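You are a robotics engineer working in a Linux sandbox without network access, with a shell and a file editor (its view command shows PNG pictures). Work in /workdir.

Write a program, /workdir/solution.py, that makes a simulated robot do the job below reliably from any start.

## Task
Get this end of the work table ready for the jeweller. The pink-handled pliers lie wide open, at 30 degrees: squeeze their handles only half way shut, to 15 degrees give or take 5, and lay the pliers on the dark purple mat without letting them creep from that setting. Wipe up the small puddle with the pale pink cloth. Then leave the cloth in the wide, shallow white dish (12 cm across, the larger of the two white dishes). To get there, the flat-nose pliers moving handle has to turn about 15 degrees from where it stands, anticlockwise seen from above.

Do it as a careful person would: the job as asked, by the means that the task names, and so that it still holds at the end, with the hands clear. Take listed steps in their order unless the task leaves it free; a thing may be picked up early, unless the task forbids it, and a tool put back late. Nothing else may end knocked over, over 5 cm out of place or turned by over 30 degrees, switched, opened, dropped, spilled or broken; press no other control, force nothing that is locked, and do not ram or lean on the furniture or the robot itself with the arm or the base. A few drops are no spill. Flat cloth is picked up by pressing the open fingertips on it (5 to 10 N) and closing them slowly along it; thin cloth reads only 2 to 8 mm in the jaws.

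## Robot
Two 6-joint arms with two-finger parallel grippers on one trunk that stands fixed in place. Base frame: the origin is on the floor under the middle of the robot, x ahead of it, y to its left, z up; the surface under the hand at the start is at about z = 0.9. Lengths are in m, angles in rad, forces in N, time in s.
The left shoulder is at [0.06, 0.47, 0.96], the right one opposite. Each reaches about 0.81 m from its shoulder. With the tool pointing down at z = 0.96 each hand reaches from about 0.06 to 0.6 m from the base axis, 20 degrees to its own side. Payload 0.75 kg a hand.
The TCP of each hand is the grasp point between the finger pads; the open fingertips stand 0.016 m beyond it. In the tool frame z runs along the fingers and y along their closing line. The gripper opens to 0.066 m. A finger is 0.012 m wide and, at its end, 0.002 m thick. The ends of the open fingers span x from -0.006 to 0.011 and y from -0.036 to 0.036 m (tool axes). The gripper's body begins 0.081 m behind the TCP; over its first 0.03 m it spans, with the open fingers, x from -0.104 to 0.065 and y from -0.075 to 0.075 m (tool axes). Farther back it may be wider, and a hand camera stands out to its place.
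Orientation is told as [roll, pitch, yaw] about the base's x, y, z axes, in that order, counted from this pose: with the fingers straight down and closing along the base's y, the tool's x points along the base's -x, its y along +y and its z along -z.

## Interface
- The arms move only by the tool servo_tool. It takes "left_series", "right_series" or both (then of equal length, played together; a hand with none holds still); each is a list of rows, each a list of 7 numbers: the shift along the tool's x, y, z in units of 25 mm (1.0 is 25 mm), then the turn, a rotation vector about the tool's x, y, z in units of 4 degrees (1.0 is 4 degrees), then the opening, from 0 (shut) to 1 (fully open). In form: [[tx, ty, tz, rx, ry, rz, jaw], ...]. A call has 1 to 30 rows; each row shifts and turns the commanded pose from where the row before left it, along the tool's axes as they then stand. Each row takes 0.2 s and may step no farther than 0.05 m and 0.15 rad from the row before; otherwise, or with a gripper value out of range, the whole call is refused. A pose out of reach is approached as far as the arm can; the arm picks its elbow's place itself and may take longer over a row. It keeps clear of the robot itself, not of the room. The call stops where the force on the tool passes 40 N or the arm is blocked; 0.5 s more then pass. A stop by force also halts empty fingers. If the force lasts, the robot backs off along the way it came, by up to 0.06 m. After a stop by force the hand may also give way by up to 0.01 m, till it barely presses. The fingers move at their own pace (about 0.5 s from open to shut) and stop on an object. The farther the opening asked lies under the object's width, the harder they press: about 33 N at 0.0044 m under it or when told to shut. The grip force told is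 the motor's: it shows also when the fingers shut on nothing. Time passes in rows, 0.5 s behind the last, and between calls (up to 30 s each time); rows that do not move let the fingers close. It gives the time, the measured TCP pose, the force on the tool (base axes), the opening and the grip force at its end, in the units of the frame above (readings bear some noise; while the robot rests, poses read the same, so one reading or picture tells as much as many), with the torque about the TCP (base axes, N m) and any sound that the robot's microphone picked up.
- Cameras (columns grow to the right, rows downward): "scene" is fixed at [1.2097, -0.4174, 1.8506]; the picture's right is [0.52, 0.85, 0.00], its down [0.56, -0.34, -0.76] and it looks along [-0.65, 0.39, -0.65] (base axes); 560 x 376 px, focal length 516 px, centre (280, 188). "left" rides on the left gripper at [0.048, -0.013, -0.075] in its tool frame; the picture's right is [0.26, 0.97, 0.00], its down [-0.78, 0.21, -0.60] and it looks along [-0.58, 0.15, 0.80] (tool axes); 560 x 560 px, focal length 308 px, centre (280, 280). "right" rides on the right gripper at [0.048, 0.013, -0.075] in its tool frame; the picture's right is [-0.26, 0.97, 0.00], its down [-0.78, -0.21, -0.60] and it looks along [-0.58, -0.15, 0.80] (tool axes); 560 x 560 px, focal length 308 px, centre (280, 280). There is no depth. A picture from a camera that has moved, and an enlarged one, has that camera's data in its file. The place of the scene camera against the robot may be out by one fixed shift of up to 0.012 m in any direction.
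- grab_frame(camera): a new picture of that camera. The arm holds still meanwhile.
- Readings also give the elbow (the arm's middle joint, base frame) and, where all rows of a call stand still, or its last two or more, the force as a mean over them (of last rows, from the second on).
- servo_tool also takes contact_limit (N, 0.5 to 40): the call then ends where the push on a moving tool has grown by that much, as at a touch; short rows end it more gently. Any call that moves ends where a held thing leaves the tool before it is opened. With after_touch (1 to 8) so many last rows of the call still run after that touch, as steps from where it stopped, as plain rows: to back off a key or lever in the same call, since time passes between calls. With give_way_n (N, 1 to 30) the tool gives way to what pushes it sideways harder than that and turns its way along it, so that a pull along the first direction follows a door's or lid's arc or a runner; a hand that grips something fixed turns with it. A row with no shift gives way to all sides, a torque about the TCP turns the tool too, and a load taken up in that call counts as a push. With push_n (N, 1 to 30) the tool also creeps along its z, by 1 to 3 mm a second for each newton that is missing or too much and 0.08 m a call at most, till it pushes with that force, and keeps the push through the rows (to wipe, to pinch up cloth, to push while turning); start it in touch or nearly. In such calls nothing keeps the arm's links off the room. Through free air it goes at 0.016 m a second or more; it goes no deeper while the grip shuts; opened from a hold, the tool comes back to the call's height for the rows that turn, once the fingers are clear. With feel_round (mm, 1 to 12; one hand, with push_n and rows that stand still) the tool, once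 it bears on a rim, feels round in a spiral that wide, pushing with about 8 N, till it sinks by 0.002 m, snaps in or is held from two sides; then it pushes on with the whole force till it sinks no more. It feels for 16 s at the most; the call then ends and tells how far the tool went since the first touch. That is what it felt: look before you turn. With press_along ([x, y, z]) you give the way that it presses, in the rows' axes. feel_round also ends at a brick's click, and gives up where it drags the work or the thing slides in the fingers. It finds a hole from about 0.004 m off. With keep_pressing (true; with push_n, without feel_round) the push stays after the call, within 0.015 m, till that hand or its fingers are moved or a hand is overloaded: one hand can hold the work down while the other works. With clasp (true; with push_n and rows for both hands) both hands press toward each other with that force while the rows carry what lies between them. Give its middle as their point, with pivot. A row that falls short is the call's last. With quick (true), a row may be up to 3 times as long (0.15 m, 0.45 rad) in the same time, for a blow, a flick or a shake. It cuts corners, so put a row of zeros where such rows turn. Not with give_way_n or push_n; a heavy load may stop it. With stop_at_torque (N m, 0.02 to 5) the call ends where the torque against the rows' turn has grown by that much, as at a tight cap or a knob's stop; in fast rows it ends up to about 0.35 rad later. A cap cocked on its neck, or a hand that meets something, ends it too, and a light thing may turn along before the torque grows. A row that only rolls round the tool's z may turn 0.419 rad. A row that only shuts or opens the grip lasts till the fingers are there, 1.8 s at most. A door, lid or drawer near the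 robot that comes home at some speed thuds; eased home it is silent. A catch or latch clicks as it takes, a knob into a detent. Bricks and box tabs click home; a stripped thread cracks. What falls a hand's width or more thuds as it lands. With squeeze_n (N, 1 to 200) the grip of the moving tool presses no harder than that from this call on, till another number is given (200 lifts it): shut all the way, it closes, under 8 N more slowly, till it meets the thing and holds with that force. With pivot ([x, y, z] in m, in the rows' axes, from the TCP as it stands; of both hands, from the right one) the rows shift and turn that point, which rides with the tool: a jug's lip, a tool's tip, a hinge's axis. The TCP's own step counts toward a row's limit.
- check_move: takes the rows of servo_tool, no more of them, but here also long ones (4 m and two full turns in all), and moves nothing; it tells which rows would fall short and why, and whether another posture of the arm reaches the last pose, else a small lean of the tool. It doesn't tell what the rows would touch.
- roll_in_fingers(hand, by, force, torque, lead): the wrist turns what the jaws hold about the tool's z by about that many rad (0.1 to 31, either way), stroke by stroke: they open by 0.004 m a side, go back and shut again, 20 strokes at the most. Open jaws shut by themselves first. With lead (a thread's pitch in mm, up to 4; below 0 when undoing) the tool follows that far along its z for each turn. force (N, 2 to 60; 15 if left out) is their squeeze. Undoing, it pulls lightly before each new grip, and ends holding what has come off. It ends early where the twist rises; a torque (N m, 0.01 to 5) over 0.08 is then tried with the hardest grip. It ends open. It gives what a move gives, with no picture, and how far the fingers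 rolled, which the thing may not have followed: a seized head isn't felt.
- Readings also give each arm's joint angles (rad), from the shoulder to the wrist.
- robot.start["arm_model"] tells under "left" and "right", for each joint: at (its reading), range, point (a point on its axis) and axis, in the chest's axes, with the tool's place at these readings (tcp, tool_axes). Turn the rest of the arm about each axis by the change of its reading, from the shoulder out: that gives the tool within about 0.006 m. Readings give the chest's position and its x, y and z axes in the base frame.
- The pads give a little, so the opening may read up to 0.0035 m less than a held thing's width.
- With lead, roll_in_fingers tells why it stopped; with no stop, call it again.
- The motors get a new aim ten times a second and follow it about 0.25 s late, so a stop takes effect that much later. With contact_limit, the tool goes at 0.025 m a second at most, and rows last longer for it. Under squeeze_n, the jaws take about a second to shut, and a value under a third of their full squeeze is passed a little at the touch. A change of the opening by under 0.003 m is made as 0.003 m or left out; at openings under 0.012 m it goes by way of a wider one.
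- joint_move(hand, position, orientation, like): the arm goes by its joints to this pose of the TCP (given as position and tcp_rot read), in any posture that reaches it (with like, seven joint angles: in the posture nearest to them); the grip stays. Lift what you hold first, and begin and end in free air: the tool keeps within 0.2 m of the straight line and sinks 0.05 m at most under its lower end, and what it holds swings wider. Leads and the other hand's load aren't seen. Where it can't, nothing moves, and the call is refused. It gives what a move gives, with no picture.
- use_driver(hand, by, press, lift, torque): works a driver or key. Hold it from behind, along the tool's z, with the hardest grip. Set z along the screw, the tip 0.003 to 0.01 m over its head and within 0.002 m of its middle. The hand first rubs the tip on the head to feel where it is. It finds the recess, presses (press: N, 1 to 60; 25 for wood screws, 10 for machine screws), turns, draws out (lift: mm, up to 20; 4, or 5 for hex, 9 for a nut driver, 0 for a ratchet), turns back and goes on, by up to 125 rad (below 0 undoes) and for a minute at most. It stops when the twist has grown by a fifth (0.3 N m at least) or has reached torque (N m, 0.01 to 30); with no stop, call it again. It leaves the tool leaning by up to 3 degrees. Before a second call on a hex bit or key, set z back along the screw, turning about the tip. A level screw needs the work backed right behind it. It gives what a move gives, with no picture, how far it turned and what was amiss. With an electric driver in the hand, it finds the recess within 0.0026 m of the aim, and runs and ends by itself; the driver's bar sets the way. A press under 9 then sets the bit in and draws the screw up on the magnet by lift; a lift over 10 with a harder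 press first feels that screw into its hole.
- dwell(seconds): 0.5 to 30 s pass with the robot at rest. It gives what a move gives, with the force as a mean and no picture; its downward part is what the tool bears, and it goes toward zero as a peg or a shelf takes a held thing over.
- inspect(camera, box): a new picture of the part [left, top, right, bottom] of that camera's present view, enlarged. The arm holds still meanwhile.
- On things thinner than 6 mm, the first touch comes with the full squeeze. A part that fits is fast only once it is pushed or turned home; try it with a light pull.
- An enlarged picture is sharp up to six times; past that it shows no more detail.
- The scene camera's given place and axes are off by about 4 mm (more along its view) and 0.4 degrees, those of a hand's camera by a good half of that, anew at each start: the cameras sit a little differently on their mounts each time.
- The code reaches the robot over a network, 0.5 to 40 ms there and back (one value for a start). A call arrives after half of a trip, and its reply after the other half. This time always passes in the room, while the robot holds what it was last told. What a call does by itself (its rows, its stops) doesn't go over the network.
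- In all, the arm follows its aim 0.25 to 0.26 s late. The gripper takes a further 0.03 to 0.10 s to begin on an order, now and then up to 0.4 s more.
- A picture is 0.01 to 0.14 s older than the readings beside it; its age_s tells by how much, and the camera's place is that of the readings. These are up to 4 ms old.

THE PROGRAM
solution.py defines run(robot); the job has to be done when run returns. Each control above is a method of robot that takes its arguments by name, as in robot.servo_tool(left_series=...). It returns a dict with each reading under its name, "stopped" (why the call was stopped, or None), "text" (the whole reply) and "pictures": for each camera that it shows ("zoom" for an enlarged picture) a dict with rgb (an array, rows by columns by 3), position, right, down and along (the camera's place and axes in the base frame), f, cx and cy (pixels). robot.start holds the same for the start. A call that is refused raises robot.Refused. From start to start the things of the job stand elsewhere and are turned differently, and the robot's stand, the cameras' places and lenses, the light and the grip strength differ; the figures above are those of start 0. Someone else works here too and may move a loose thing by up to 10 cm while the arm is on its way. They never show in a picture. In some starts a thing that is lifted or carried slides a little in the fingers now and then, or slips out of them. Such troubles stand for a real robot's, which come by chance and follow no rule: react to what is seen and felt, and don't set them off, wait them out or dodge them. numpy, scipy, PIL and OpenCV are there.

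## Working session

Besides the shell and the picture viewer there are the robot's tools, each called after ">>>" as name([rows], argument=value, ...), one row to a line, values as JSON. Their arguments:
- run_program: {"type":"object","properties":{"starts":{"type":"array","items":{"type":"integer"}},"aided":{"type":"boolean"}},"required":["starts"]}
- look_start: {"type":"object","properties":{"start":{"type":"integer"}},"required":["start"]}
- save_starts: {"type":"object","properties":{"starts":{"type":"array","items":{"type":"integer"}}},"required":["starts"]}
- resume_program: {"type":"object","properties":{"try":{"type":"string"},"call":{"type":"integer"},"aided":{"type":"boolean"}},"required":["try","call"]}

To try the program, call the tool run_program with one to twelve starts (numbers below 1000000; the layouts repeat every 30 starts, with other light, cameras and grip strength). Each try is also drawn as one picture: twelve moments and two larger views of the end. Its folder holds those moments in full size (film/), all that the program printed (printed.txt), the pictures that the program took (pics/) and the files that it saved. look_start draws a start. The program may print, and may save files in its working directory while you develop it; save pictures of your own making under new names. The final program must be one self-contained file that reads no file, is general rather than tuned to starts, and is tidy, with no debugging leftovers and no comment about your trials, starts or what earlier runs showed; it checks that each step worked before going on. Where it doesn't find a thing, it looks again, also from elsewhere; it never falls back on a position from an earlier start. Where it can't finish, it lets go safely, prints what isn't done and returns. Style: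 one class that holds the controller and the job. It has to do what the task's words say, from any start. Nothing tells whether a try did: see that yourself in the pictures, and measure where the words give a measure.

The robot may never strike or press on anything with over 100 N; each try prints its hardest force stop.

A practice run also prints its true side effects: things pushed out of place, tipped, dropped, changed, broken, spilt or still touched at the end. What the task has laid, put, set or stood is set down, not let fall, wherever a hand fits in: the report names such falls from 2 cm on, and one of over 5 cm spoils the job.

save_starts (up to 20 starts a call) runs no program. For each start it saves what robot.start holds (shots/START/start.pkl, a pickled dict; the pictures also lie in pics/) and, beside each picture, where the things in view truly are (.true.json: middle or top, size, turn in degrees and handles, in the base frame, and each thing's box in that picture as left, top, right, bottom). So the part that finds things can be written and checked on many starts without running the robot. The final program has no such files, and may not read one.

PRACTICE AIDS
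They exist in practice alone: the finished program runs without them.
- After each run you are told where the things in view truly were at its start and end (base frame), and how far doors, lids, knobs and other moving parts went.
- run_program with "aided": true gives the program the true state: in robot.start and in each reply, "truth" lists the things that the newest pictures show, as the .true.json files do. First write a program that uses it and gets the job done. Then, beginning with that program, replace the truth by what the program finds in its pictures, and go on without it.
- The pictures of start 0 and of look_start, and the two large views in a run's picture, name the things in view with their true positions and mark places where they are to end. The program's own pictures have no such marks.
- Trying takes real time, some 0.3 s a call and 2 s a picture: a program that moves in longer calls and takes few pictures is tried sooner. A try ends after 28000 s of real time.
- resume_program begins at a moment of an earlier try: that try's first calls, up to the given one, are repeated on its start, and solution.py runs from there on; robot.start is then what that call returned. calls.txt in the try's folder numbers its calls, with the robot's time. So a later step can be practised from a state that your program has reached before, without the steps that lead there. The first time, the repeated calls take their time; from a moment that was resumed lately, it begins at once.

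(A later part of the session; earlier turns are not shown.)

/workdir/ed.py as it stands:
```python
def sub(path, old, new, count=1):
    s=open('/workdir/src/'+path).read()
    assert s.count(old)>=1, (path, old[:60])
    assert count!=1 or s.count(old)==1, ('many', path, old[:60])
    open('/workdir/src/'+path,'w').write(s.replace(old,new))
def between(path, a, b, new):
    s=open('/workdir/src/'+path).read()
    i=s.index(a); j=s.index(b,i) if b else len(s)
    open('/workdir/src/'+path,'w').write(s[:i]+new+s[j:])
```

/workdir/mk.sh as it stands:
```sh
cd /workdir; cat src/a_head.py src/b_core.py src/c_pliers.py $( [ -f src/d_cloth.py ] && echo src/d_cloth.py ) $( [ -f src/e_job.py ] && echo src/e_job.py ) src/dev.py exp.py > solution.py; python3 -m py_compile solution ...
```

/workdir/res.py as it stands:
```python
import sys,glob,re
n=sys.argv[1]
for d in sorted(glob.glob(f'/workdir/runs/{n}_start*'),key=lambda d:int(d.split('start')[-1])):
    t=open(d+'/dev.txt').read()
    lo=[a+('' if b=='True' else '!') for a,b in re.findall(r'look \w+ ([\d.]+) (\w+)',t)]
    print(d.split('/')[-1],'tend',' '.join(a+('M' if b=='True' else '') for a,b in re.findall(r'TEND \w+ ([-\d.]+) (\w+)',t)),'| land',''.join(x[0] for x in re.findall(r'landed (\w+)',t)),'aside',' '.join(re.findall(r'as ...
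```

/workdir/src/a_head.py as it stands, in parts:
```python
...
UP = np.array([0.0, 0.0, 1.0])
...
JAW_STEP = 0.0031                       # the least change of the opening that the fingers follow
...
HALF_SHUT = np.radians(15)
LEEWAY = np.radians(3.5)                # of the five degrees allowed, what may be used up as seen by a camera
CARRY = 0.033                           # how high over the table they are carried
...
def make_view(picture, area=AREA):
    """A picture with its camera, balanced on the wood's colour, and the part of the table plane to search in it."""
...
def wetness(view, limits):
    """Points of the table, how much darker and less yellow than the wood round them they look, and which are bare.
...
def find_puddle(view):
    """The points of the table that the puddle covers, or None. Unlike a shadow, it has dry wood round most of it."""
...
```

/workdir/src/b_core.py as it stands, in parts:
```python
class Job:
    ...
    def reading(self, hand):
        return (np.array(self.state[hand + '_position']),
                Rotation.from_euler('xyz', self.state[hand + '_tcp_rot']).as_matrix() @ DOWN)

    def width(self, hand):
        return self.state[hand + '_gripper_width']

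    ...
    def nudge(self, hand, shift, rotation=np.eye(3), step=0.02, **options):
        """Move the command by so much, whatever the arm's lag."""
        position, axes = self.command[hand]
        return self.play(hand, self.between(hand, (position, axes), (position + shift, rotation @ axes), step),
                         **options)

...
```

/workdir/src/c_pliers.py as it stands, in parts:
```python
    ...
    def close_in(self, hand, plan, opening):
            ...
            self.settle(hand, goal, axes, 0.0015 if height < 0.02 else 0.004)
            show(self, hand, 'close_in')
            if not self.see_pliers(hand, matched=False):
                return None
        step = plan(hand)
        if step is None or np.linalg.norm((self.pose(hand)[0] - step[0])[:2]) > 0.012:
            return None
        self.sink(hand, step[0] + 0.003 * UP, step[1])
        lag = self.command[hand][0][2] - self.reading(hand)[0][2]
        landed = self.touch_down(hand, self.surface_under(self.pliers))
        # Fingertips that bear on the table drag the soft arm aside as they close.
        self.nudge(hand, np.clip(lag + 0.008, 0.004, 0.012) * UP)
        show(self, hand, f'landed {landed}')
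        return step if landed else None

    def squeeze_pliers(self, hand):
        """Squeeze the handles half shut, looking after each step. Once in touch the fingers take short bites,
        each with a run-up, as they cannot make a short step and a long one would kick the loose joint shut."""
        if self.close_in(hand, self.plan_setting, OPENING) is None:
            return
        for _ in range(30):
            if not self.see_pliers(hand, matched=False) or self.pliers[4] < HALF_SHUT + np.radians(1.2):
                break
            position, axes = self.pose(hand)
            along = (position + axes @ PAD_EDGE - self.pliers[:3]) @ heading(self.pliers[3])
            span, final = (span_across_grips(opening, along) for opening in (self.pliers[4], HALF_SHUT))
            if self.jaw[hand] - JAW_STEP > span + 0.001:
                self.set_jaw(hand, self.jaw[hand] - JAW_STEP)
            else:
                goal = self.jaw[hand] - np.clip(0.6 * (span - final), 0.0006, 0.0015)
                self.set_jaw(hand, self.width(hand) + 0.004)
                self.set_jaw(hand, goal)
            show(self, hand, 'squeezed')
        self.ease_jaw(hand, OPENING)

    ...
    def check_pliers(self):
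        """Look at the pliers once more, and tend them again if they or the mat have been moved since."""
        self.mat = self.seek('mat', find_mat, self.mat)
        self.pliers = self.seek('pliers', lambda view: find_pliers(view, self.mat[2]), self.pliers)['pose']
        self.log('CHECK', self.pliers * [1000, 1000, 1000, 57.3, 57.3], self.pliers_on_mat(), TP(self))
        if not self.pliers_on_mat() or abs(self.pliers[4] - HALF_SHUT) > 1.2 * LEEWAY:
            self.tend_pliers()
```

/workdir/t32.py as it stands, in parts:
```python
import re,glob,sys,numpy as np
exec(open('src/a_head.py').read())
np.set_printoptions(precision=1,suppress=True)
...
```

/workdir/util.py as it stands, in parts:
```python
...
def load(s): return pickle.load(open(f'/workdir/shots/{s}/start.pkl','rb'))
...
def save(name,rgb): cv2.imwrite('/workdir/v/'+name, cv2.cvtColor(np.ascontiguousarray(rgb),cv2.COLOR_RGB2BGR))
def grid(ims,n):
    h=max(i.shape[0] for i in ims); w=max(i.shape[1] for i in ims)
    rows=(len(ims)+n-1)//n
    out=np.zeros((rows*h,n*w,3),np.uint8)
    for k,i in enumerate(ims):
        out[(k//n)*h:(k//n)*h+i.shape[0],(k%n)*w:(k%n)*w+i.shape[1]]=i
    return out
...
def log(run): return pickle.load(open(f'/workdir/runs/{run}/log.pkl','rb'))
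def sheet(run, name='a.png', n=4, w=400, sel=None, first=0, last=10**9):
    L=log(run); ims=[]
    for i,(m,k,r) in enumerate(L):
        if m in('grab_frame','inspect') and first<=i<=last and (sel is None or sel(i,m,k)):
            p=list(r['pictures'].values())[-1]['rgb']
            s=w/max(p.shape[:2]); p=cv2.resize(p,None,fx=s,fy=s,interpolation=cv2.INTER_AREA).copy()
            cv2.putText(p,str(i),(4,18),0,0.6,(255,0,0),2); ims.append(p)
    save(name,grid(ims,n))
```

```bash
cd /workdir && python3 - <<'E'
from ed import *
sub('c_pliers.py','''        lag = self.command[hand][0][2] - self.reading(hand)[0][2]
        landed''','''        landed''')
sub('c_pliers.py','self.nudge(hand, np.clip(lag + 0.008, 0.004, 0.012) * UP)','self.nudge(hand, 0.005 * UP)')
sub('c_pliers.py','''            return
        for _ in range(30):
''','''            return
        height = self.reading(hand)[0][2]
        for _ in range(30):
''')
sub('c_pliers.py','''            if self.jaw[hand] - JAW_STEP > span + 0.001:
''','''            risen = self.reading(hand)[0][2] - height
            if self.width(hand) < span - 0.012:
                break
            if risen > 0.002:
                self.nudge(hand, -risen * UP)
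            elif self.jaw[hand] - JAW_STEP > span + 0.001:
''')
sub('a_head.py','LEEWAY = np.radians(3.5)','LEEWAY = np.radians(3.2)')
sub('c_pliers.py','> 1.2 * LEEWAY','> 1.3 * LEEWAY')
E
sh mk.sh
```

```text
(no output)
```

>>> run_program(starts=[20,21,23,24,25,26,27,28,29], aided=true)

```text
start 20: the program ran to its end; ended at 267 s after 180 calls; force stops 0; side effects: none; picture: runs/029_start20/film.png
truly, at the start (base frame, m): flat-nose pliers moving handle middle [0.532, -0.159, 0.905], turned to 30.0 degrees (shut 0.0, open 30.0); flat-nose pliers middle [0.491, -0.164, 0.905], turned -90.0 degrees; bead mat top [0.339, -0.229, 0.904], turned -5.0 degrees; polishing cloth middle [0.388, 0.007, 0.901], its own corners [[0.461, 0.085, 0.902], [0.314, 0.079, 0.902], [0.316, -0.068, 0.901], [0.463, -0.061, 0.901]], 100% lying open; drip dish top [0.596, 0.129, 0.904], turned 97.0 degrees; bead mat middle [0.339, -0.229, 0.902], turned -5.0 degrees; plain ring middle [0.42, 0.13, 0.903], turned -180.0 degrees; plain ring middle [0.47, 0.13, 0.903], turned -180.0 degrees; ring reducing press ram middle [0.47, 0.31, 1.037], slid to -0.0 (shut 0.0, open 0.046); ring reducing press lever middle [0.5, 0.284, 1.203], turned to -0.0 degrees (shut 0.0, open 65.0); drip dish middle [0.596, 0.129, 0.911], turned 97.0 degrees
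truly, at the end (base frame, m): flat-nose pliers moving handle middle [0.326, -0.209, 0.909], turned to 14.3 degrees (shut 0.0, open 30.0); flat-nose pliers middle [0.339, -0.241, 0.909], turned 2.0 degrees; bead mat top [0.339, -0.229, 0.904], turned -5.0 degrees; polishing cloth middle [0.599, 0.124, 0.916], its own corners [[0.609, 0.14, 0.905], [0.557, 0.11, 0.907], [0.568, 0.093, 0.907], [0.623, 0.131, 0.907]], 26% lying open; drip dish top [0.596, 0.129, 0.904], turned 97.0 degrees; ring reducing press ram middle [0.47, 0.31, 1.037], slid to -0.0 (shut 0.0, open 0.046); ring reducing press lever middle [0.5, 0.284, 1.203], turned to -0.0 degrees (shut 0.0, open 65.0); bead sorting tray middle [0.605, 0.38, 0.91], turned 180.0 degrees; bead mat middle [0.339, -0.229, 0.902], turned -5.0 degrees
truly, parts that move: flat-nose pliers moving handle turns from 0 (shut) to 30 (open) degrees: 30 at the start, 14.3 to 30 on the way, 14.3 at the end; ring reducing press ram slides from 0 (shut) to 46 (open) mm: -0 at the start, -0 to -0 on the way, -0 at the end; ring reducing press lever turns from 0 (shut) to 65 (open) degrees: -0 at the start, -0 to -0 on the way, -0 at the end
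Done: the pliers lie half shut on the mat, the table is dry and the cloth is in the dish.

start 21: the program ran to its end; ended at 422 s after 292 calls; force stops 7, the hardest at 40 N; side effects: cloth on the floor; picture: runs/029_start21/film.png
truly, at the start (base frame, m): flat-nose pliers moving handle middle [0.523, -0.065, 0.905], turned to 30.0 degrees (shut 0.0, open 30.0); flat-nose pliers middle [0.484, -0.051, 0.905], turned -117.0 degrees; bead mat top [0.313, -0.134, 0.904], turned -21.0 degrees; polishing cloth middle [0.388, 0.106, 0.901], its own corners [[0.461, 0.185, 0.902], [0.314, 0.179, 0.902], [0.316, 0.032, 0.901], [0.463, 0.039, 0.901]], 100% lying open; drip dish top [0.591, 0.224, 0.904], turned 27.0 degrees; plain ring middle [0.42, 0.23, 0.903], turned 180.0 degrees; plain ring middle [0.47, 0.23, 0.903], turned 180.0 degrees; bead mat middle [0.313, -0.134, 0.902], turned -21.0 degrees; ring reducing press ram middle [0.47, 0.41, 1.037], slid to -0.0 (shut 0.0, open 0.046); drip dish middle [0.591, 0.224, 0.911], turned 27.0 degrees; ring reducing press lever middle [0.5, 0.384, 1.203], turned to -0.0 degrees (shut 0.0, open 65.0)
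truly, at the end (base frame, m): flat-nose pliers moving handle middle [0.301, -0.113, 0.909], turned to 15.0 degrees (shut 0.0, open 30.0); flat-nose pliers middle [0.306, -0.147, 0.909], turned -12.0 degrees; bead mat top [0.312, -0.135, 0.904], turned -21.0 degrees; polishing cloth middle [0.441, -0.293, 0.008], its own corners [[0.401, -0.224, 0.002], [0.382, -0.357, 0.005], [0.409, -0.291, 0.001], [0.515, -0.256, 0.011]], 52% lying open; drip dish top [0.591, 0.224, 0.904], turned 27.0 degrees; ring reducing press ram middle [0.47, 0.41, 1.037], slid to -0.0 (shut 0.0, open 0.046); plain ring middle [0.47, 0.23, 0.903], turned 180.0 degrees; plain ring middle [0.42, 0.23, 0.903], turned 180.0 degrees; ring reducing press lever middle [0.5, 0.384, 1.203], turned to -0.0 degrees (shut 0.0, open 65.0); drip dish middle [0.591, 0.224, 0.911], turned 27.0 degrees; glass bead middle [0.571, 0.423, 0.909], turned 161.0 degrees; glass bead middle [0.589, 0.421, 0.909], turned 176.0 degrees; glass bead middle [0.57, 0.439, 0.909], turned -178.0 degrees; glass bead middle [0.59, 0.438, 0.909], turned 156.0 degrees; glass bead middle [0.622, 0.422, 0.909], turned 171.0 degrees; glass bead middle [0.571, 0.463, 0.909], turned 157.0 degrees
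truly, parts that move: flat-nose pliers moving handle turns from 0 (shut) to 30 (open) degrees: 30 at the start, 13.5 to 30 on the way, 15 at the end; ring reducing press ram slides from 0 (shut) to 46 (open) mm: -0 at the start, -0 to -0 on the way, -0 at the end; ring reducing press lever turns from 0 (shut) to 65 (open) degrees: -0 at the start, -0 to -0 on the way, -0 at the end; composing table clasps drawer slides from 0 (shut) to 668 (open) mm: 0 at the start, 0 to 0 on the way, 0 at the end
Stopped: the cloth cannot be found. Not done: wiping up the puddle; leaving the cloth in the dish; making sure that the pliers still lie half shut on the mat.

start 23: the program ran to its end; ended at 417 s after 244 calls; force stops 0; side effects: none; picture: runs/029_start23/film.png
truly, at the start (base frame, m): flat-nose pliers moving handle middle [0.532, -0.159, 0.905], turned to 30.0 degrees (shut 0.0, open 30.0); flat-nose pliers middle [0.49, -0.164, 0.905], turned -90.0 degrees; bead mat top [0.308, -0.257, 0.904], turned -54.0 degrees; polishing cloth middle [0.388, 0.006, 0.901], its own corners [[0.461, 0.085, 0.902], [0.314, 0.079, 0.902], [0.316, -0.068, 0.901], [0.463, -0.061, 0.901]], 100% lying open; drip dish top [0.611, 0.158, 0.904], turned 167.0 degrees; bead mat middle [0.308, -0.257, 0.902], turned -54.0 degrees; plain ring middle [0.42, 0.13, 0.903], turned 180.0 degrees; plain ring middle [0.47, 0.13, 0.903], turned 180.0 degrees; ring reducing press ram middle [0.47, 0.31, 1.037], slid to -0.0 (shut 0.0, open 0.046); ring reducing press lever middle [0.5, 0.284, 1.203], turned to -0.0 degrees (shut 0.0, open 65.0); drip dish middle [0.611, 0.158, 0.911], turned 167.0 degrees; glass bead middle [0.589, 0.321, 0.909], turned 176.0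 degrees
truly, at the end (base frame, m): flat-nose pliers moving handle middle [0.312, -0.237, 0.909], turned to 16.7 degrees (shut 0.0, open 30.0); flat-nose pliers middle [0.295, -0.268, 0.909], turned -46.0 degrees; bead mat top [0.306, -0.259, 0.904], turned -54.0 degrees; polishing cloth middle [0.338, 0.021, 0.911], its own corners [[0.365, 0.029, 0.901], [0.328, 0.034, 0.908], [0.278, -0.02, 0.909], [0.354, 0.012, 0.901]], 26% lying open; drip dish top [0.611, 0.158, 0.904], turned 167.0 degrees; plain ring middle [0.42, 0.13, 0.903], turned 180.0 degrees; plain ring middle [0.47, 0.13, 0.903], turned 180.0 degrees; bead mat middle [0.306, -0.259, 0.902], turned -54.0 degrees; ring reducing press ram middle [0.47, 0.31, 1.037], slid to -0.0 (shut 0.0, open 0.046); drip dish middle [0.611, 0.158, 0.911], turned 167.0 degrees; ring reducing press lever middle [0.5, 0.284, 1.203], turned to -0.0 degrees (shut 0.0, open 65.0); composing table clasps drawer middle [0.6, -0.049, 0.736], slid to 0.0 (shut 0.0, open 0.668); glass bead middle [0.571, 0.323, 0.909], turned 161.0 degrees; glass bead middle [0.589, 0.321, 0.909], turned 176.0 degrees; glass bead middle [0.57, 0.339, 0.909], turned -178.0 degrees; glass bead middle [0.59, 0.338, 0.909], turned 156.0 degrees
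truly, parts that move: flat-nose pliers moving handle turns from 0 (shut) to 30 (open) degrees: 30 at the start, 16.2 to 30 on the way, 16.7 at the end; ring reducing press ram slides from 0 (shut) to 46 (open) mm: -0 at the start, -0 to -0 on the way, -0 at the end; ring reducing press lever turns from 0 (shut) to 65 (open) degrees: -0 at the start, -0 to -0 on the way, -0 at the end; composing table clasps drawer slides from 0 (shut) to 668 (open) mm: 0 at the start, 0 to 0 on the way, 0 at the end
Stopped: there is no clear way for the left hand. Not done: leaving the cloth in the dish; making sure that the pliers still lie half shut on the mat.

start 24: the program ran to its end; ended at 234 s after 166 calls; force stops 0; side effects: none; picture: runs/029_start24/film.png
truly, at the start (base frame, m): flat-nose pliers moving handle middle [0.532, -0.209, 0.905], turned to 30.0 degrees (shut 0.0, open 30.0); flat-nose pliers middle [0.49, -0.214, 0.905], turned -90.0 degrees; bead mat top [0.366, -0.343, 0.904], turned -145.0 degrees; polishing cloth middle [0.388, -0.044, 0.901], its own corners [[0.461, 0.035, 0.902], [0.314, 0.029, 0.902], [0.316, -0.118, 0.901], [0.463, -0.111, 0.901]], 100% lying open; drip dish top [0.598, 0.082, 0.904], turned 174.0 degrees; plain ring middle [0.42, 0.08, 0.903], turned 180.0 degrees; bead mat middle [0.366, -0.343, 0.902], turned -145.0 degrees; plain ring middle [0.47, 0.08, 0.903], turned 180.0 degrees; ring reducing press ram middle [0.47, 0.26, 1.037], slid to -0.0 (shut 0.0, open 0.046); ring reducing press lever middle [0.5, 0.234, 1.203], turned to -0.0 degrees (shut 0.0, open 65.0); drip dish middle [0.598, 0.082, 0.911], turned 174.0 degrees; glass bead middle [0.571, 0.273, 0.909], turned 161.0 degrees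; glass bead middle [0.57, 0.289, 0.909], turned -178.0 degrees; glass bead middle [0.589, 0.271, 0.909], turned 176.0 degrees; glass bead middle [0.59, 0.288, 0.909], turned 156.0 degrees
truly, at the end (base frame, m): flat-nose pliers moving handle middle [0.392, -0.352, 0.909], turned to 15.8 degrees (shut 0.0, open 30.0); flat-nose pliers middle [0.361, -0.335, 0.909], turned -140.0 degrees; bead mat top [0.369, -0.345, 0.904], turned -146.0 degrees; polishing cloth middle [0.602, 0.09, 0.917], its own corners [[0.611, 0.084, 0.905], [0.577, 0.065, 0.917], [0.58, 0.051, 0.905], [0.603, 0.093, 0.915]], 26% lying open; drip dish top [0.598, 0.082, 0.904], turned 174.0 degrees; bead mat middle [0.369, -0.345, 0.902], turned -146.0 degrees; ring reducing press ram middle [0.47, 0.26, 1.037], slid to -0.0 (shut 0.0, open 0.046); ring reducing press lever middle [0.5, 0.234, 1.203], turned to -0.0 degrees (shut 0.0, open 65.0); glass bead middle [0.57, 0.346, 0.909], turned -177.0 degrees; glass bead middle [0.571, 0.33, 0.909], turned -161.0 degrees; glass bead middle [0.589, 0.33, 0.909], turned 174.0 degrees; glass bead middle [0.57, 0.289, 0.909], turned -178.0 degrees; bead sorting tray middle [0.605, 0.33, 0.91], turned 180.0 degrees; glass bead middle [0.571, 0.273, 0.909], turned 161.0 degrees; glass bead middle [0.59, 0.288, 0.909], turned 156.0 degrees; glass bead middle [0.589, 0.271, 0.909], turned 176.0 degrees
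truly, parts that move: flat-nose pliers moving handle turns from 0 (shut) to 30 (open) degrees: 30 at the start, 15.8 to 30 on the way, 15.8 at the end; ring reducing press ram slides from 0 (shut) to 46 (open) mm: -0 at the start, -0 to -0 on the way, -0 at the end; ring reducing press lever turns from 0 (shut) to 65 (open) degrees: -0 at the start, -0 to -0 on the way, -0 at the end
Done: the pliers lie half shut on the mat, the table is dry and the cloth is in the dish.

start 25: the program ran to its end; ended at 370 s after 282 calls; force stops 0; side effects: none; picture: runs/029_start25/film.png
truly, at the start (base frame, m): flat-nose pliers moving handle middle [0.518, -0.155, 0.905], turned to 30.0 degrees (shut 0.0, open 30.0); flat-nose pliers middle [0.489, -0.126, 0.905], turned -141.0 degrees; bead mat top [0.327, -0.201, 0.904], turned -88.0 degrees; polishing cloth middle [0.388, 0.056, 0.901], its own corners [[0.461, 0.135, 0.902], [0.314, 0.129, 0.902], [0.316, -0.018, 0.901], [0.463, -0.011, 0.901]], 100% lying open; drip dish top [0.609, 0.213, 0.904], turned 134.0 degrees; plain ring middle [0.42, 0.18, 0.903], turned 180.0 degrees; plain ring middle [0.47, 0.18, 0.903], turned 180.0 degrees; ring reducing press ram middle [0.47, 0.36, 1.037], slid to -0.0 (shut 0.0, open 0.046); ring reducing press lever middle [0.5, 0.334, 1.203], turned to -0.0 degrees (shut 0.0, open 65.0); bead mat middle [0.327, -0.201, 0.902], turned -88.0 degrees; drip dish middle [0.609, 0.213, 0.911], turned 134.0 degrees; glass bead middle [0.589, 0.371, 0.909], turned 176.0 degrees
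truly, at the end (base frame, m): flat-nose pliers moving handle middle [0.305, -0.218, 0.909], turned to 14.2 degrees (shut 0.0, open 30.0); flat-nose pliers middle [0.336, -0.201, 0.909], turned 97.0 degrees; bead mat top [0.321, -0.204, 0.904], turned -88.0 degrees; polishing cloth middle [0.606, 0.202, 0.921], its own corners [[0.576, 0.208, 0.905], [0.554, 0.159, 0.905], [0.638, 0.213, 0.905], [0.653, 0.226, 0.906]], 26% lying open; drip dish top [0.609, 0.213, 0.904], turned 134.0 degrees; ring reducing press ram middle [0.47, 0.36, 1.037], slid to -0.0 (shut 0.0, open 0.046); ring reducing press lever middle [0.5, 0.334, 1.203], turned to -0.0 degrees (shut 0.0, open 65.0); bead mat middle [0.321, -0.204, 0.902], turned -88.0 degrees; bead sorting tray middle [0.605, 0.43, 0.91], turned 180.0 degrees; plain ring middle [0.42, 0.18, 0.903], turned 180.0 degrees; plain ring middle [0.47, 0.18, 0.903], turned 180.0 degrees
truly, parts that move: flat-nose pliers moving handle turns from 0 (shut) to 30 (open) degrees: 30 at the start, 10.7 to 30 on the way, 14.2 at the end; ring reducing press ram slides from 0 (shut) to 46 (open) mm: -0 at the start, -0 to -0 on the way, -0 at the end; ring reducing press lever turns from 0 (shut) to 65 (open) degrees: -0 at the start, -0 to -0 on the way, -0 at the end; composing table clasps drawer slides from 0 (shut) to 668 (open) mm: 0 at the start, 0 to 0 on the way, 0 at the end; composing table chains drawer slides from 0 (shut) to 668 (open) mm: 0 at the start, 0 to 0 on the way, 0 at the end
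Done: the pliers lie half shut on the mat, the table is dry and the cloth is in the dish.

start 26: the program ran to its end; ended at 205 s after 141 calls; force stops 0; side effects: none; picture: runs/029_start26/film.png
truly, at the start (base frame, m): flat-nose pliers moving handle middle [0.522, -0.112, 0.905], turned to 30.0 degrees (shut 0.0, open 30.0); flat-nose pliers middle [0.481, -0.111, 0.905], turned -99.0 degrees; bead mat top [0.365, -0.201, 0.904], turned 62.0 degrees; polishing cloth middle [0.388, 0.057, 0.901], its own corners [[0.461, 0.135, 0.902], [0.314, 0.129, 0.902], [0.316, -0.018, 0.901], [0.463, -0.011, 0.901]], 100% lying open; drip dish top [0.595, 0.183, 0.904], turned -51.0 degrees; bead mat middle [0.365, -0.201, 0.902], turned 62.0 degrees; plain ring middle [0.42, 0.18, 0.903], turned -180.0 degrees; plain ring middle [0.47, 0.18, 0.903], turned -180.0 degrees; ring reducing press ram middle [0.47, 0.36, 1.037], slid to -0.0 (shut 0.0, open 0.046); ring reducing press lever middle [0.5, 0.334, 1.203], turned to -0.0 degrees (shut 0.0, open 65.0); drip dish middle [0.595, 0.183, 0.911], turned -51.0 degrees; glass bead middle [0.571, 0.373, 0.909], turned 161.0 degrees; glass bead middle [0.57, 0.389, 0.909], turned -178.0 degrees; glass bead middle [0.589, 0.372, 0.909], turned 176.0 degrees
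truly, at the end (base frame, m): flat-nose pliers moving handle middle [0.388, -0.197, 0.909], turned to 16.2 degrees (shut 0.0, open 30.0); flat-nose pliers middle [0.353, -0.196, 0.909], turned -110.0 degrees; bead mat top [0.365, -0.201, 0.904], turned 62.0 degrees; polishing cloth middle [0.593, 0.173, 0.921], its own corners [[0.593, 0.183, 0.905], [0.518, 0.159, 0.921], [0.601, 0.136, 0.905], [0.633, 0.159, 0.907]], 29% lying open; drip dish top [0.595, 0.183, 0.904], turned -51.0 degrees; ring reducing press ram middle [0.47, 0.36, 1.037], slid to -0.0 (shut 0.0, open 0.046); ring reducing press lever middle [0.5, 0.334, 1.203], turned to -0.0 degrees (shut 0.0, open 65.0); glass bead middle [0.57, 0.431, 0.909], turned -161.0 degrees; glass bead middle [0.571, 0.414, 0.909], turned 157.0 degrees; glass bead middle [0.57, 0.389, 0.909], turned -178.0 degrees; glass bead middle [0.589, 0.43, 0.909], turned 174.0 degrees; bead mat middle [0.365, -0.201, 0.902], turned 62.0 degrees; glass bead middle [0.571, 0.373, 0.909], turned 161.0 degrees; glass bead middle [0.59, 0.388, 0.909], turned 156.0 degrees; bead sorting tray middle [0.605, 0.43, 0.91], turned 180.0 degrees; glass bead middle [0.589, 0.372, 0.909], turned 176.0 degrees
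truly, parts that move: flat-nose pliers moving handle turns from 0 (shut) to 30 (open) degrees: 30 at the start, 15.8 to 30 on the way, 16.2 at the end; ring reducing press ram slides from 0 (shut) to 46 (open) mm: -0 at the start, -0 to -0 on the way, -0 at the end; ring reducing press lever turns from 0 (shut) to 65 (open) degrees: -0 at the start, -0 to -0 on the way, -0 at the end
Done: the pliers lie half shut on the mat, the table is dry and the cloth is in the dish.

start 27: the program ran to its end; ended at 238 s after 170 calls; force stops 0; side effects: none; picture: runs/029_start27/film.png
truly, at the start (base frame, m): flat-nose pliers moving handle middle [0.54, -0.166, 0.905], turned to 30.0 degrees (shut 0.0, open 30.0); flat-nose pliers middle [0.504, -0.145, 0.905], turned -128.0 degrees; bead mat top [0.344, -0.248, 0.904], turned 92.0 degrees; polishing cloth middle [0.388, 0.006, 0.901], its own corners [[0.461, 0.085, 0.902], [0.314, 0.079, 0.902], [0.316, -0.068, 0.901], [0.463, -0.061, 0.901]], 100% lying open; drip dish top [0.584, 0.147, 0.904], turned -163.0 degrees; bead mat middle [0.344, -0.248, 0.902], turned 92.0 degrees; plain ring middle [0.42, 0.13, 0.903], turned 180.0 degrees; plain ring middle [0.47, 0.13, 0.903], turned 180.0 degrees; ring reducing press ram middle [0.47, 0.31, 1.037], slid to -0.0 (shut 0.0, open 0.046); ring reducing press lever middle [0.5, 0.284, 1.203], turned to -0.0 degrees (shut 0.0, open 65.0); drip dish middle [0.584, 0.147, 0.911], turned -163.0 degrees; glass bead middle [0.571, 0.323, 0.909], turned 161.0 degrees; glass bead middle [0.57, 0.339, 0.909], turned -178.0 degrees; glass bead middle [0.589, 0.321, 0.909], turned 176.0 degrees
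truly, at the end (base frame, m): flat-nose pliers moving handle middle [0.364, -0.229, 0.909], turned to 13.3 degrees (shut 0.0, open 30.0); flat-nose pliers middle [0.335, -0.247, 0.909], turned -82.0 degrees; bead mat top [0.346, -0.247, 0.904], turned 91.0 degrees; polishing cloth middle [0.573, 0.145, 0.916], its own corners [[0.563, 0.167, 0.905], [0.551, 0.139, 0.907], [0.623, 0.123, 0.907], [0.576, 0.14, 0.905]], 29% lying open; drip dish top [0.584, 0.147, 0.904], turned -163.0 degrees; ring reducing press ram middle [0.47, 0.31, 1.037], slid to -0.0 (shut 0.0, open 0.046); ring reducing press lever middle [0.5, 0.284, 1.203], turned to -0.0 degrees (shut 0.0, open 65.0); bead mat middle [0.346, -0.247, 0.902], turned 91.0 degrees; glass bead middle [0.571, 0.438, 0.909], turned 175.0 degrees; glass bead middle [0.57, 0.396, 0.909], turned -177.0 degrees; glass bead middle [0.571, 0.38, 0.909], turned -161.0 degrees; glass bead middle [0.59, 0.437, 0.909], turned 166.0 degrees; glass bead middle [0.59, 0.397, 0.909], turned -159.0 degrees; glass bead middle [0.589, 0.38, 0.909], turned 174.0 degrees; glass bead middle [0.57, 0.339, 0.909], turned -178.0 degrees; glass bead middle [0.571, 0.323, 0.909], turned 161.0 degrees
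truly, parts that move: flat-nose pliers moving handle turns from 0 (shut) to 30 (open) degrees: 30 at the start, 13.2 to 30 on the way, 13.3 at the end; ring reducing press ram slides from 0 (shut) to 46 (open) mm: -0 at the start, -0 to -0 on the way, -0 at the end; ring reducing press lever turns from 0 (shut) to 65 (open) degrees: -0 at the start, -0 to -0 on the way, -0 at the end; composing table clasps drawer slides from 0 (shut) to 668 (open) mm: 0 at the start, 0 to 0 on the way, 0 at the end
Done: the pliers lie half shut on the mat, the table is dry and the cloth is in the dish.

start 28: the program ran to its end; ended at 248 s after 173 calls; force stops 0; side effects: none; picture: runs/029_start28/film.png
truly, at the start (base frame, m): flat-nose pliers moving handle middle [0.509, -0.145, 0.905], turned to 30.0 degrees (shut 0.0, open 30.0); flat-nose pliers middle [0.47, -0.159, 0.905], turned -76.0 degrees; bead mat top [0.319, -0.212, 0.904], turned 42.0 degrees; polishing cloth middle [0.388, 0.007, 0.901], its own corners [[0.461, 0.085, 0.902], [0.314, 0.079, 0.902], [0.316, -0.068, 0.901], [0.463, -0.061, 0.901]], 100% lying open; drip dish top [0.611, 0.171, 0.904], turned -35.0 degrees; plain ring middle [0.42, 0.13, 0.903], turned -180.0 degrees; bead mat middle [0.319, -0.212, 0.902], turned 42.0 degrees; plain ring middle [0.47, 0.13, 0.903], turned -180.0 degrees; ring reducing press ram middle [0.47, 0.31, 1.037], slid to -0.0 (shut 0.0, open 0.046); ring reducing press lever middle [0.5, 0.284, 1.203], turned to -0.0 degrees (shut 0.0, open 65.0); drip dish middle [0.611, 0.171, 0.911], turned -35.0 degrees; glass bead middle [0.571, 0.323, 0.909], turned 161.0 degrees; glass bead middle [0.57, 0.339, 0.909], turned -178.0 degrees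; glass bead middle [0.589, 0.322, 0.909], turned 176.0 degrees
truly, at the end (base frame, m): flat-nose pliers moving handle middle [0.344, -0.216, 0.909], turned to 15.3 degrees (shut 0.0, open 30.0); flat-nose pliers middle [0.311, -0.203, 0.909], turned -132.0 degrees; bead mat top [0.32, -0.214, 0.904], turned 42.0 degrees; polishing cloth middle [0.611, 0.169, 0.919], its own corners [[0.614, 0.16, 0.905], [0.594, 0.155, 0.909], [0.59, 0.141, 0.907], [0.615, 0.163, 0.925]], 22% lying open; drip dish top [0.611, 0.171, 0.904], turned -35.0 degrees; ring reducing press ram middle [0.47, 0.31, 1.037], slid to -0.0 (shut 0.0, open 0.046); ring reducing press lever middle [0.5, 0.284, 1.203], turned to -0.0 degrees (shut 0.0, open 65.0); glass bead middle [0.57, 0.455, 0.909], turned -175.0 degrees; bead mat middle [0.32, -0.214, 0.902], turned 42.0 degrees; glass bead middle [0.571, 0.439, 0.909], turned 175.0 degrees; glass bead middle [0.57, 0.421, 0.909], turned -161.0 degrees; glass bead middle [0.57, 0.396, 0.909], turned -177.0 degrees; glass bead middle [0.589, 0.455, 0.909], turned 163.0 degrees; glass bead middle [0.59, 0.437, 0.909], turned 166.0 degrees; glass bead middle [0.57, 0.381, 0.909], turned -161.0 degrees; glass bead middle [0.589, 0.422, 0.909], turned -163.0 degrees
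truly, parts that move: flat-nose pliers moving handle turns from 0 (shut) to 30 (open) degrees: 30 at the start, 15.3 to 30 on the way, 15.3 at the end; ring reducing press ram slides from 0 (shut) to 46 (open) mm: -0 at the start, -0 to -0 on the way, -0 at the end; ring reducing press lever turns from 0 (shut) to 65 (open) degrees: -0 at the start, -0 to -0 on the way, -0 at the end
Done: the pliers lie half shut on the mat, the table is dry and the cloth is in the dish.

start 29: the program ran to its end; ended at 237 s after 168 calls; force stops 0; side effects: none; picture: runs/029_start29/film.png
truly, at the start (base frame, m): flat-nose pliers moving handle middle [0.532, -0.209, 0.905], turned to 30.0 degrees (shut 0.0, open 30.0); flat-nose pliers middle [0.491, -0.214, 0.905], turned -90.0 degrees; bead mat top [0.396, -0.29, 0.904], turned -78.0 degrees; polishing cloth middle [0.388, -0.043, 0.901], its own corners [[0.461, 0.035, 0.902], [0.314, 0.029, 0.902], [0.316, -0.118, 0.901], [0.463, -0.111, 0.901]], 100% lying open; drip dish top [0.562, 0.082, 0.904], turned 105.0 degrees; plain ring middle [0.42, 0.08, 0.903], turned -180.0 degrees; plain ring middle [0.47, 0.08, 0.903], turned -180.0 degrees; bead mat middle [0.396, -0.29, 0.902], turned -78.0 degrees; ring reducing press ram middle [0.47, 0.26, 1.037], slid to -0.0 (shut 0.0, open 0.046); ring reducing press lever middle [0.5, 0.234, 1.203], turned to -0.0 degrees (shut 0.0, open 65.0); drip dish middle [0.562, 0.082, 0.911], turned 105.0 degrees; glass bead middle [0.571, 0.273, 0.909], turned 161.0 degrees; glass bead middle [0.57, 0.289, 0.909], turned -178.0 degrees; glass bead middle [0.589, 0.272, 0.909], turned 176.0 degrees; glass bead middle [0.59, 0.288, 0.909], turned 156.0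 degrees; glass bead middle [0.571, 0.314, 0.909], turned 157.0 degrees
truly, at the end (base frame, m): flat-nose pliers moving handle middle [0.413, -0.271, 0.909], turned to 16.5 degrees (shut 0.0, open 30.0); flat-nose pliers middle [0.384, -0.293, 0.909], turned -71.0 degrees; bead mat top [0.398, -0.289, 0.904], turned -78.0 degrees; polishing cloth middle [0.563, 0.086, 0.917], its own corners [[0.562, 0.085, 0.905], [0.527, 0.071, 0.907], [0.634, 0.054, 0.926], [0.561, 0.081, 0.918]], 27% lying open; drip dish top [0.562, 0.082, 0.904], turned 105.0 degrees; bead mat middle [0.398, -0.289, 0.902], turned -78.0 degrees; ring reducing press ram middle [0.47, 0.26, 1.037], slid to -0.0 (shut 0.0, open 0.046); glass bead middle [0.571, 0.389, 0.909], turned 175.0 degrees; ring reducing press lever middle [0.5, 0.234, 1.203], turned to -0.0 degrees (shut 0.0, open 65.0); glass bead middle [0.57, 0.371, 0.909], turned -161.0 degrees; glass bead middle [0.57, 0.346, 0.909], turned -177.0 degrees; glass bead middle [0.57, 0.331, 0.909], turned -161.0 degrees; glass bead middle [0.59, 0.348, 0.909], turned -159.0 degrees; glass bead middle [0.571, 0.314, 0.909], turned 157.0 degrees; glass bead middle [0.589, 0.33, 0.909], turned 174.0 degrees; glass bead middle [0.57, 0.289, 0.909], turned -178.0 degrees
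truly, parts that move: flat-nose pliers moving handle turns from 0 (shut) to 30 (open) degrees: 30 at the start, 13.9 to 30 on the way, 16.5 at the end; ring reducing press ram slides from 0 (shut) to 46 (open) mm: -0 at the start, -0 to -0 on the way, -0 at the end; ring reducing press lever turns from 0 (shut) to 65 (open) degrees: -0 at the start, -0 to -0 on the way, -0 at the end
Done: the pliers lie half shut on the mat, the table is dry and the cloth is in the dish.
```

```bash
cd /workdir && python3 res.py 029 | cut -c1-200; cat > lg.sh <<'E'
# compact log view: lg.sh RUN [from-pattern]
sed -E -e 's/np.float64\(([-0-9.e]*)\)/\1/g' -e 's/array\((\[[^]]*\])\)/\1/g' -e 's/ F \[[^]]*\]//' -e 's/  */ /g' -e 's/\[ /[/g' -e 's/^\[[0-9]*s /[/' runs/$1/dev.txt | awk -v p="${2:-.}" '$0~p{f=1} f' | grep -v "touch:\|close_in\|sink\|squeezed\|glide"
E
sh lg.sh 029_start21 "CKPT dry" | sed 's/TRUE piv.*//' | cut -c1-170 | head -60
```

```text
029_start20 tend 16.7 -0.6 -1.1M | land TT aside 0.3 drawn 0 pinch 2 drops ['0.0'] stow T lost 1 otherstops 0 looks 6 [] 
029_start21 tend 16.4 1.6 3.4 0.0 -0.9M | land TTTT aside 4.8 2.0 drawn 0 pinch 1 drops ['52.2'] stow  lost 1 otherstops 7 looks 23 ['0.54!', '0.53!'] EXC
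029_start23 tend 16.0 0.7 1.0M | land TT aside 1.5 drawn 0 pinch 6 drops ['0.0'] stow  lost 1 otherstops 0 looks 10 [] EXC
029_start24 tend 17.1 0.3 0.4M | land TT aside 1.9 drawn 0 pinch 2 drops ['0.0'] stow T lost 1 otherstops 0 looks 8 [] 
029_start25 tend 17.1 -4.5 1.2 5.2 0.8 -0.9M | land TTTTT aside 0.1 0.8 drawn 0 pinch 1 drops ['0.0'] stow T lost 3 otherstops 0 looks 13 [] 
029_start26 tend 16.9 0.4 1.2M | land TT aside 1.8 drawn 0 pinch 1 drops ['0.0'] stow T lost 1 otherstops 0 looks 5 [] 
029_start27 tend 16.9 -0.5 -2.1M | land TT aside 0.6 drawn 0 pinch 2 drops ['0.0'] stow T lost 0 otherstops 0 looks 6 [] 
029_start28 tend 16.2 -0.1 0.2M | land TT aside 1.8 drawn 0 pinch 2 drops ['0.0'] stow T lost 0 otherstops 0 looks 6 [] 
029_start29 tend 16.8 -0.4 1.3M | land TT aside 2.4 drawn 0 pinch 2 drops ['0.0'] stow T lost 1 otherstops 0 looks 6 [] 
[#185] CKPT dry_table call 184
[#185] travel right [0, 1] 0.04 0.04
[#191] travel right [0, 1] 0.04 0.04
[#194] look right 0.8 True error [-1.8 -1.3 4.3] [-1.9 4.4 -6.2]
[#195] travel right [0, 1] 0.04 0.04
[#198] travel right [0, 1] 0.04 0.04
[#201] look right 0.82 True error [-1.8 -1.2 4.2] [-2.3 3.4 -5.8]
[#202] travel right [0, 1] 0.04 0.04
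[#205] look right 0.82 True error [-2.1 -1. 4.2] [-1.2 3.8 1. ]
[#205] puddle [631.3 -262. 900. ] 35.2 dish [591.8 221. 904. ] room [346. 0. 900.]
[#205] wipe costs {'left': inf, 'right': 0.3850862185651615}
[#206] cloth ([390.4, 107.6, 900. ], 1.0, 0) TRUE [0.388, 0.106, 0.901] None
[#207] travel right [0, 1] 0.04 0.04
[#210] look right 0.84 True error [-2.5 -2.6 4.4] [1.9 1.7 -1.6]
[#210] cloth ([390.4, 107.4, 900. ], 0.95, 0) TRUE [0.388, 0.106, 0.901] None
[#210] travel right [0, 1] 0.04 0.04
[#213] overlap 0.97 TRUE [0.388, 0.106, 0.901] None
[#213] hover p [385.7 98.2 934.6] swing [34.6 -19.8] yaw 59.9 w 66.0 g 0.0 
[#217] pinched p [387.3 105. 918.2] swing [37.1 -21. ] yaw 60.2 w 3.6 g 4.3 
[#218] lifted p [388. 105.9 1003.2] swing [32.9 -19.3] yaw 59.9 w 3.4 g 3.9 
[#218] travel right [0, 1] 0.04 0.04
[#222] wipe start p [589.1 -197. 920.7] swing [9.6 -19.7] yaw 19.7 w 3.4 g 4.2 
[#225] wipe end p [628.2 -275. 834.3] swing [8.5 -21.6] yaw 14.1 w 3.1 g 3.5 
 STOP 225 servo_tool stopped in row 10 (right hand): the force on the tool passed its limit at 40 N (the readings are from after the stop); the commanded pose is now the 
[#226] travel right [0, 1] 0.04 0.04
 STOP 226 servo_tool stopped in row 8 (right hand): the force on the tool passed its limit at 40 N (the readings are from after the stop); the commanded pose is now the m
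 STOP 227 servo_tool stopped in row 13 (right hand): the force on the tool passed its limit at 40 N (the readings are from after the stop); the commanded pose is now the 
 STOP 228 servo_tool stopped in row 6 (right hand): the force on the tool passed its limit at 40 N (the readings are from after the stop); the commanded pose is now the m
 STOP 229 servo_tool stopped in row 6 (right hand): the force on the tool passed its limit at 40 N (the readings are from after the stop); the commanded pose is now the m
 STOP 230 servo_tool stopped in row 7 (right hand): the force on the tool passed its limit at 40 N (the readings are from after the stop); the commanded pose is now the m
 STOP 231 servo_tool stopped in row 7 (right hand): the force on the tool passed its limit at 40 N (the readings are from after the stop); the commanded pose is now the m
[#232] lowered p [508. -250. 914.8] swing [-10.2 -13.2] yaw 0.6 w 3.4 g 4.5 
[#236] travel right [0, 1] 0.04 0.04
[#242] travel right [0, 1] 0.04 0.04
[#245] look right 0.69 True error [-1.5 -3. 2.9] [-9.9 2.6 -11.4]
[#246] travel right [0, 1] 0.04 0.04
[#249] look right 0.81 True error [-1.9 -1. 4.4] [-2.2 4.3 -2.8]
[#249] DROPS 52.28 [641.6 -267.8 900. ]
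[#249] wipe costs {'left': inf, 'right': 0.4326178323596825}
[#250] cloth None TRUE [0.441, -0.293, 0.008] None
[#251] cloth None TRUE [0.441, -0.293, 0.008] None
[#251] travel right [0, 1] 0.04 0.04
[#253] cloth None TRUE [0.441, -0.293, 0.008] None
[#254] cloth None TRUE [0.441, -0.293, 0.008] None
[#255] travel right [0, 1] 0.04 0.04
[#258] look right 0.82 True error [-1.7 -1.7 4.3] [0.4 0.7 -2.9]
[#258] cloth None TRUE [0.441, -0.293, 0.008] None
[#259] travel right [0, 1] 0.04 0.04
[#262] look right 0.81 True error [-1.8 -1. 4.6] [-1.5 4.2 -3.5]
[#262] cloth None TRUE [0.441, -0.293, 0.008] None
[#263] travel right [0, 1] 0.04 0.04
[#266] look right 0.8 True error [-2.2 -0.8 4.3] [-0.6 3.6 1.4]
[#266] cloth None TRUE [0.441, -0.293, 0.008] None
[#267] travel right [0, 1] 0.04 0.04
[#268] travel left [0, 1] 0.04 0.04
[#271] look left 0.79 True error [-0.8 2.8 -2.4] [2.8 5.4 0. ]
[#271] cloth None TRUE [0.441, -0.293, 0.008] None
[#272] travel left [0, 1] 0.04 0.04
[#275] look left 0.74 True error [-1.6 2.6 -2.1] [2.3 1.1 -1.7]
[#275] cloth None TRUE [0.441, -0.293, 0.008] None
```

```bash
cd /workdir && sh lg.sh 029_start23 "CKPT stow" | sed 's/TRUE piv.*//' | cut -c1-150 | grep -v "^ *File\|^ *~\|^ *self" | head -70
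```

```text
[#140] CKPT stow_cloth call 139
[#141] cloth ([351.4, -12.3, 900. ], 0.87, 47) TRUE [0.342, 0.007, 0.916] None
[#142] travel right [0, 1] 0.04 0.04
[#145] look right 0.86 True error [-1. -1.6 2.7] [9.9 -6.1 -0.1]
[#145] cloth ([343.5, -6.5, 900. ], 1.0, 45) TRUE [0.342, 0.007, 0.916] None
[#145] travel right [0, 1] 0.04 0.04
[#148] overlap 0.84 TRUE [0.342, 0.007, 0.916] None
[#148] hover p [342.6 -7.6 995.1] swing [10.6 -7.1] yaw 58.3 w 66.0 g 0.0 
[#153] pinched p [346. -0.9 918.8] swing [11.8 -7.4] yaw 58.8 w 6.6 g 22.1 
[#154] lifted p [344.3 -2.7 1037.1] swing [10.2 -6.5] yaw 59.1 w 6.4 g 21.8 
[#154] travel right [0, 1] 0.04 0.04
[#158] lowered p [349.3 -4. 961.7] swing [14.4 -8.6] yaw 58.2 w 6.4 g 21.3 
[#161] travel right [0, 1] 0.04 0.04
[#163] cloth ([358.1, -7.2, 900. ], 0.85, 43) TRUE [0.344, 0.012, 0.909] None
[#164] travel right [0, 1] 0.04 0.04
[#167] look right 0.87 True error [-1. -1.6 2.7] [9.7 -6.1 -0.1]
[#167] cloth ([347.6, -1.4, 900. ], 1.0, 44) TRUE [0.344, 0.012, 0.909] None
[#167] travel right [0, 1] 0.04 0.04
[#170] overlap 0.79 TRUE [0.344, 0.012, 0.909] None
[#170] hover p [346.1 -4. 989.3] swing [10.7 -6.7] yaw 58.5 w 66.0 g 0.0 
[#175] pinched p [353.3 2. 918.1] swing [12.2 -7.8] yaw 58.6 w 6.6 g 20.4 
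[#176] lifted p [349. 3.2 1032.1] swing [10.8 -6.5] yaw 58.7 w 6.4 g 20.1 
[#176] travel right [0, 1] 0.04 0.04
[#179] lowered p [346.1 -3.9 959.8] swing [13.6 -8.2] yaw 58.2 w 6.4 g 19.8 
[#182] travel right [0, 1] 0.04 0.04
[#184] cloth ([353.7, -8.9, 900. ], 0.9, 45) TRUE [0.339, 0.01, 0.91] None
[#185] travel right [0, 1] 0.04 0.04
[#188] look right 0.86 True error [-1.1 -1.7 2.7] [9.2 -6. -0.1]
[#188] cloth ([342.2, -3.3, 900. ], 1.0, 46) TRUE [0.339, 0.01, 0.91] None
[#188] travel right [0, 1] 0.04 0.04
[#191] overlap 0.75 TRUE [0.339, 0.01, 0.91] None
[#191] hover p [340.8 -6.3 990.5] swing [10.7 -6.4] yaw 58.9 w 66.0 g 0.0 
[#196] pinched p [344.3 -0.8 917.2] swing [11.2 -7.2] yaw 58.9 w 6.2 g 24.2 
[#197] lifted p [342.4 -1.7 1035. ] swing [9.9 -6.3] yaw 59.2 w 6.4 g 25.3 
[#197] travel right [0, 1] 0.04 0.04
[#200] lowered p [346.4 -3.4 945.9] swing [13.1 -7.6] yaw 58.6 w 6.4 g 24.5 
[#203] travel right [0, 1] 0.04 0.04
[#205] cloth ([352.4, -8.3, 900. ], 0.85, 44) TRUE [0.339, 0.011, 0.91] None
[#206] travel right [0, 1] 0.04 0.04
[#209] look right 0.86 True error [-1.1 -1.7 2.7] [9.3 -5.9 -0.2]
[#209] cloth ([340.8, -4.6, 900. ], 1.0, 46) TRUE [0.339, 0.011, 0.91] None
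[#209] travel right [0, 1] 0.04 0.04
[#212] overlap 0.71 TRUE [0.339, 0.011, 0.91] None
[#212] hover p [339.3 -7.6 990.1] swing [10.2 -6.4] yaw 58.8 w 66.0 g 0.1 
[#217] pinched p [345.2 -4.4 917.2] swing [11. -7.2] yaw 58.8 w 6.2 g 24.2 
[#218] lifted p [341.2 -2.4 1041.1] swing [10.3 -6.3] yaw 59.1 w 6.2 g 24.5 
[#218] travel right [0, 1] 0.04 0.04
[#221] lowered p [345.2 -2.8 946.6] swing [13.1 -7.1] yaw 58.2 w 6.2 g 24.8 
[#224] travel right [0, 1] 0.04 0.04
[#226] cloth ([353.1, -0.2, 900. ], 0.89, 44) TRUE [0.34, 0.017, 0.911] None
[#227] travel left [0, 19, 17, 1] 0.04 0.04
[#231] look left 0.84 True error [0.7 -2.7 -0.9] [8.4 -12.2 2.2]
[#231] cloth ([336.5, 6.6, 900. ], 1.0, 43) TRUE [0.34, 0.017, 0.911] None
[#231] travel left [0, 1] 0.04 0.04
[#234] overlap 0.68 TRUE [0.34, 0.017, 0.911] None
[#234] hover p [324.8 7.1 971.8] swing [5.5 -47.6] yaw 5.5 w 66.0 g 0.2 
[#239] pinched p [328.5 2.1 918.8] swing [2.3 -49.7] yaw 6.3 w 4.6 g 21.7 
[#240] lifted p [329.3 3.7 1015.8] swing [5.2 -47.8] yaw 5.3 w 4.4 g 21.4 
[#240] Traceback (most recent call last):
 steps[0][0]()
 if self.hang_over_dish(hand):
 if not self.travel(hand, position, axes, step=0.025):
 return self.route(hand, position, axes, step)
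 raise RuntimeError(f'there is no clear way for the {hand} hand')
RuntimeError: there is no clear way for the left hand
```

```bash
cd /workdir && cat > t35.py <<'E'
import util, numpy as np, cv2, pickle
exec(open('src/a_head.py').read())
run='029_start21'; L=util.log(run); ck=pickle.load(open(f'runs/{run}/ckpt_dry_table.pkl','rb')); area=ck['area']; print(np.round(area,3))
print([(i,m,k.get('camera')) for i,(m,k,r) in enumerate(L) if 184<i<206 and m!='servo_tool'])
ims=[]
for i in (0,185,187,203):
    p=list(L[i][2]['pictures'].values())[-1] if i else L[0][2]['pictures']['scene']
    v=make_view(p,area); ims.append(cv2.resize(p['rgb'],(480,int(480*p['rgb'].shape[0]/p['rgb'].shape[1])),interpolation=cv2.INTER_AREA))
    g,w,b=wetness(v,area); im=np.clip(128+w*1000,0,255).astype(np.uint8)*b; ims.append(cv2.resize(im[::-1,::-1],None,fx=0.85,fy=0.85)[...,None].repeat(3,2))
    pd=find_puddle(v); print(i,None if pd is None else (pd.mean(0).round(3),len(pd)*0.04))
util.save('a.png',util.grid(ims,4))
E
python3 t35.py
```

```text
[ 0.22   0.86  -0.324  0.6  ]
[(186, 'inspect', 'scene'), (187, 'grab_frame', 'scene'), (188, 'grab_frame', 'scene'), (189, 'grab_frame', 'scene'), (192, 'grab_frame', 'right'), (193, 'inspect', 'scene'), (194, 'grab_frame', 'scene'), (196, 'grab_frame', 'scene'), (199, 'grab_frame', 'right'), (200, 'inspect', 'scene'), (203, 'grab_frame', 'right'), (204, 'inspect', 'scene'), (205, 'grab_frame', 'scene')]
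0 (array([0.499, 0.035, 0.9  ]), 16.44)Traceback (most recent call last):
  File "/workdir/t35.py", line 7, in <module>
    p=list(L[i][2]['pictures'].values())[-1] if i else L[0][2]['pictures']['scene']
      ~~~~~~~~~~~~~~~~~~~~~~~~~~~~~~~~~~^^^^
IndexError: list index out of range
```

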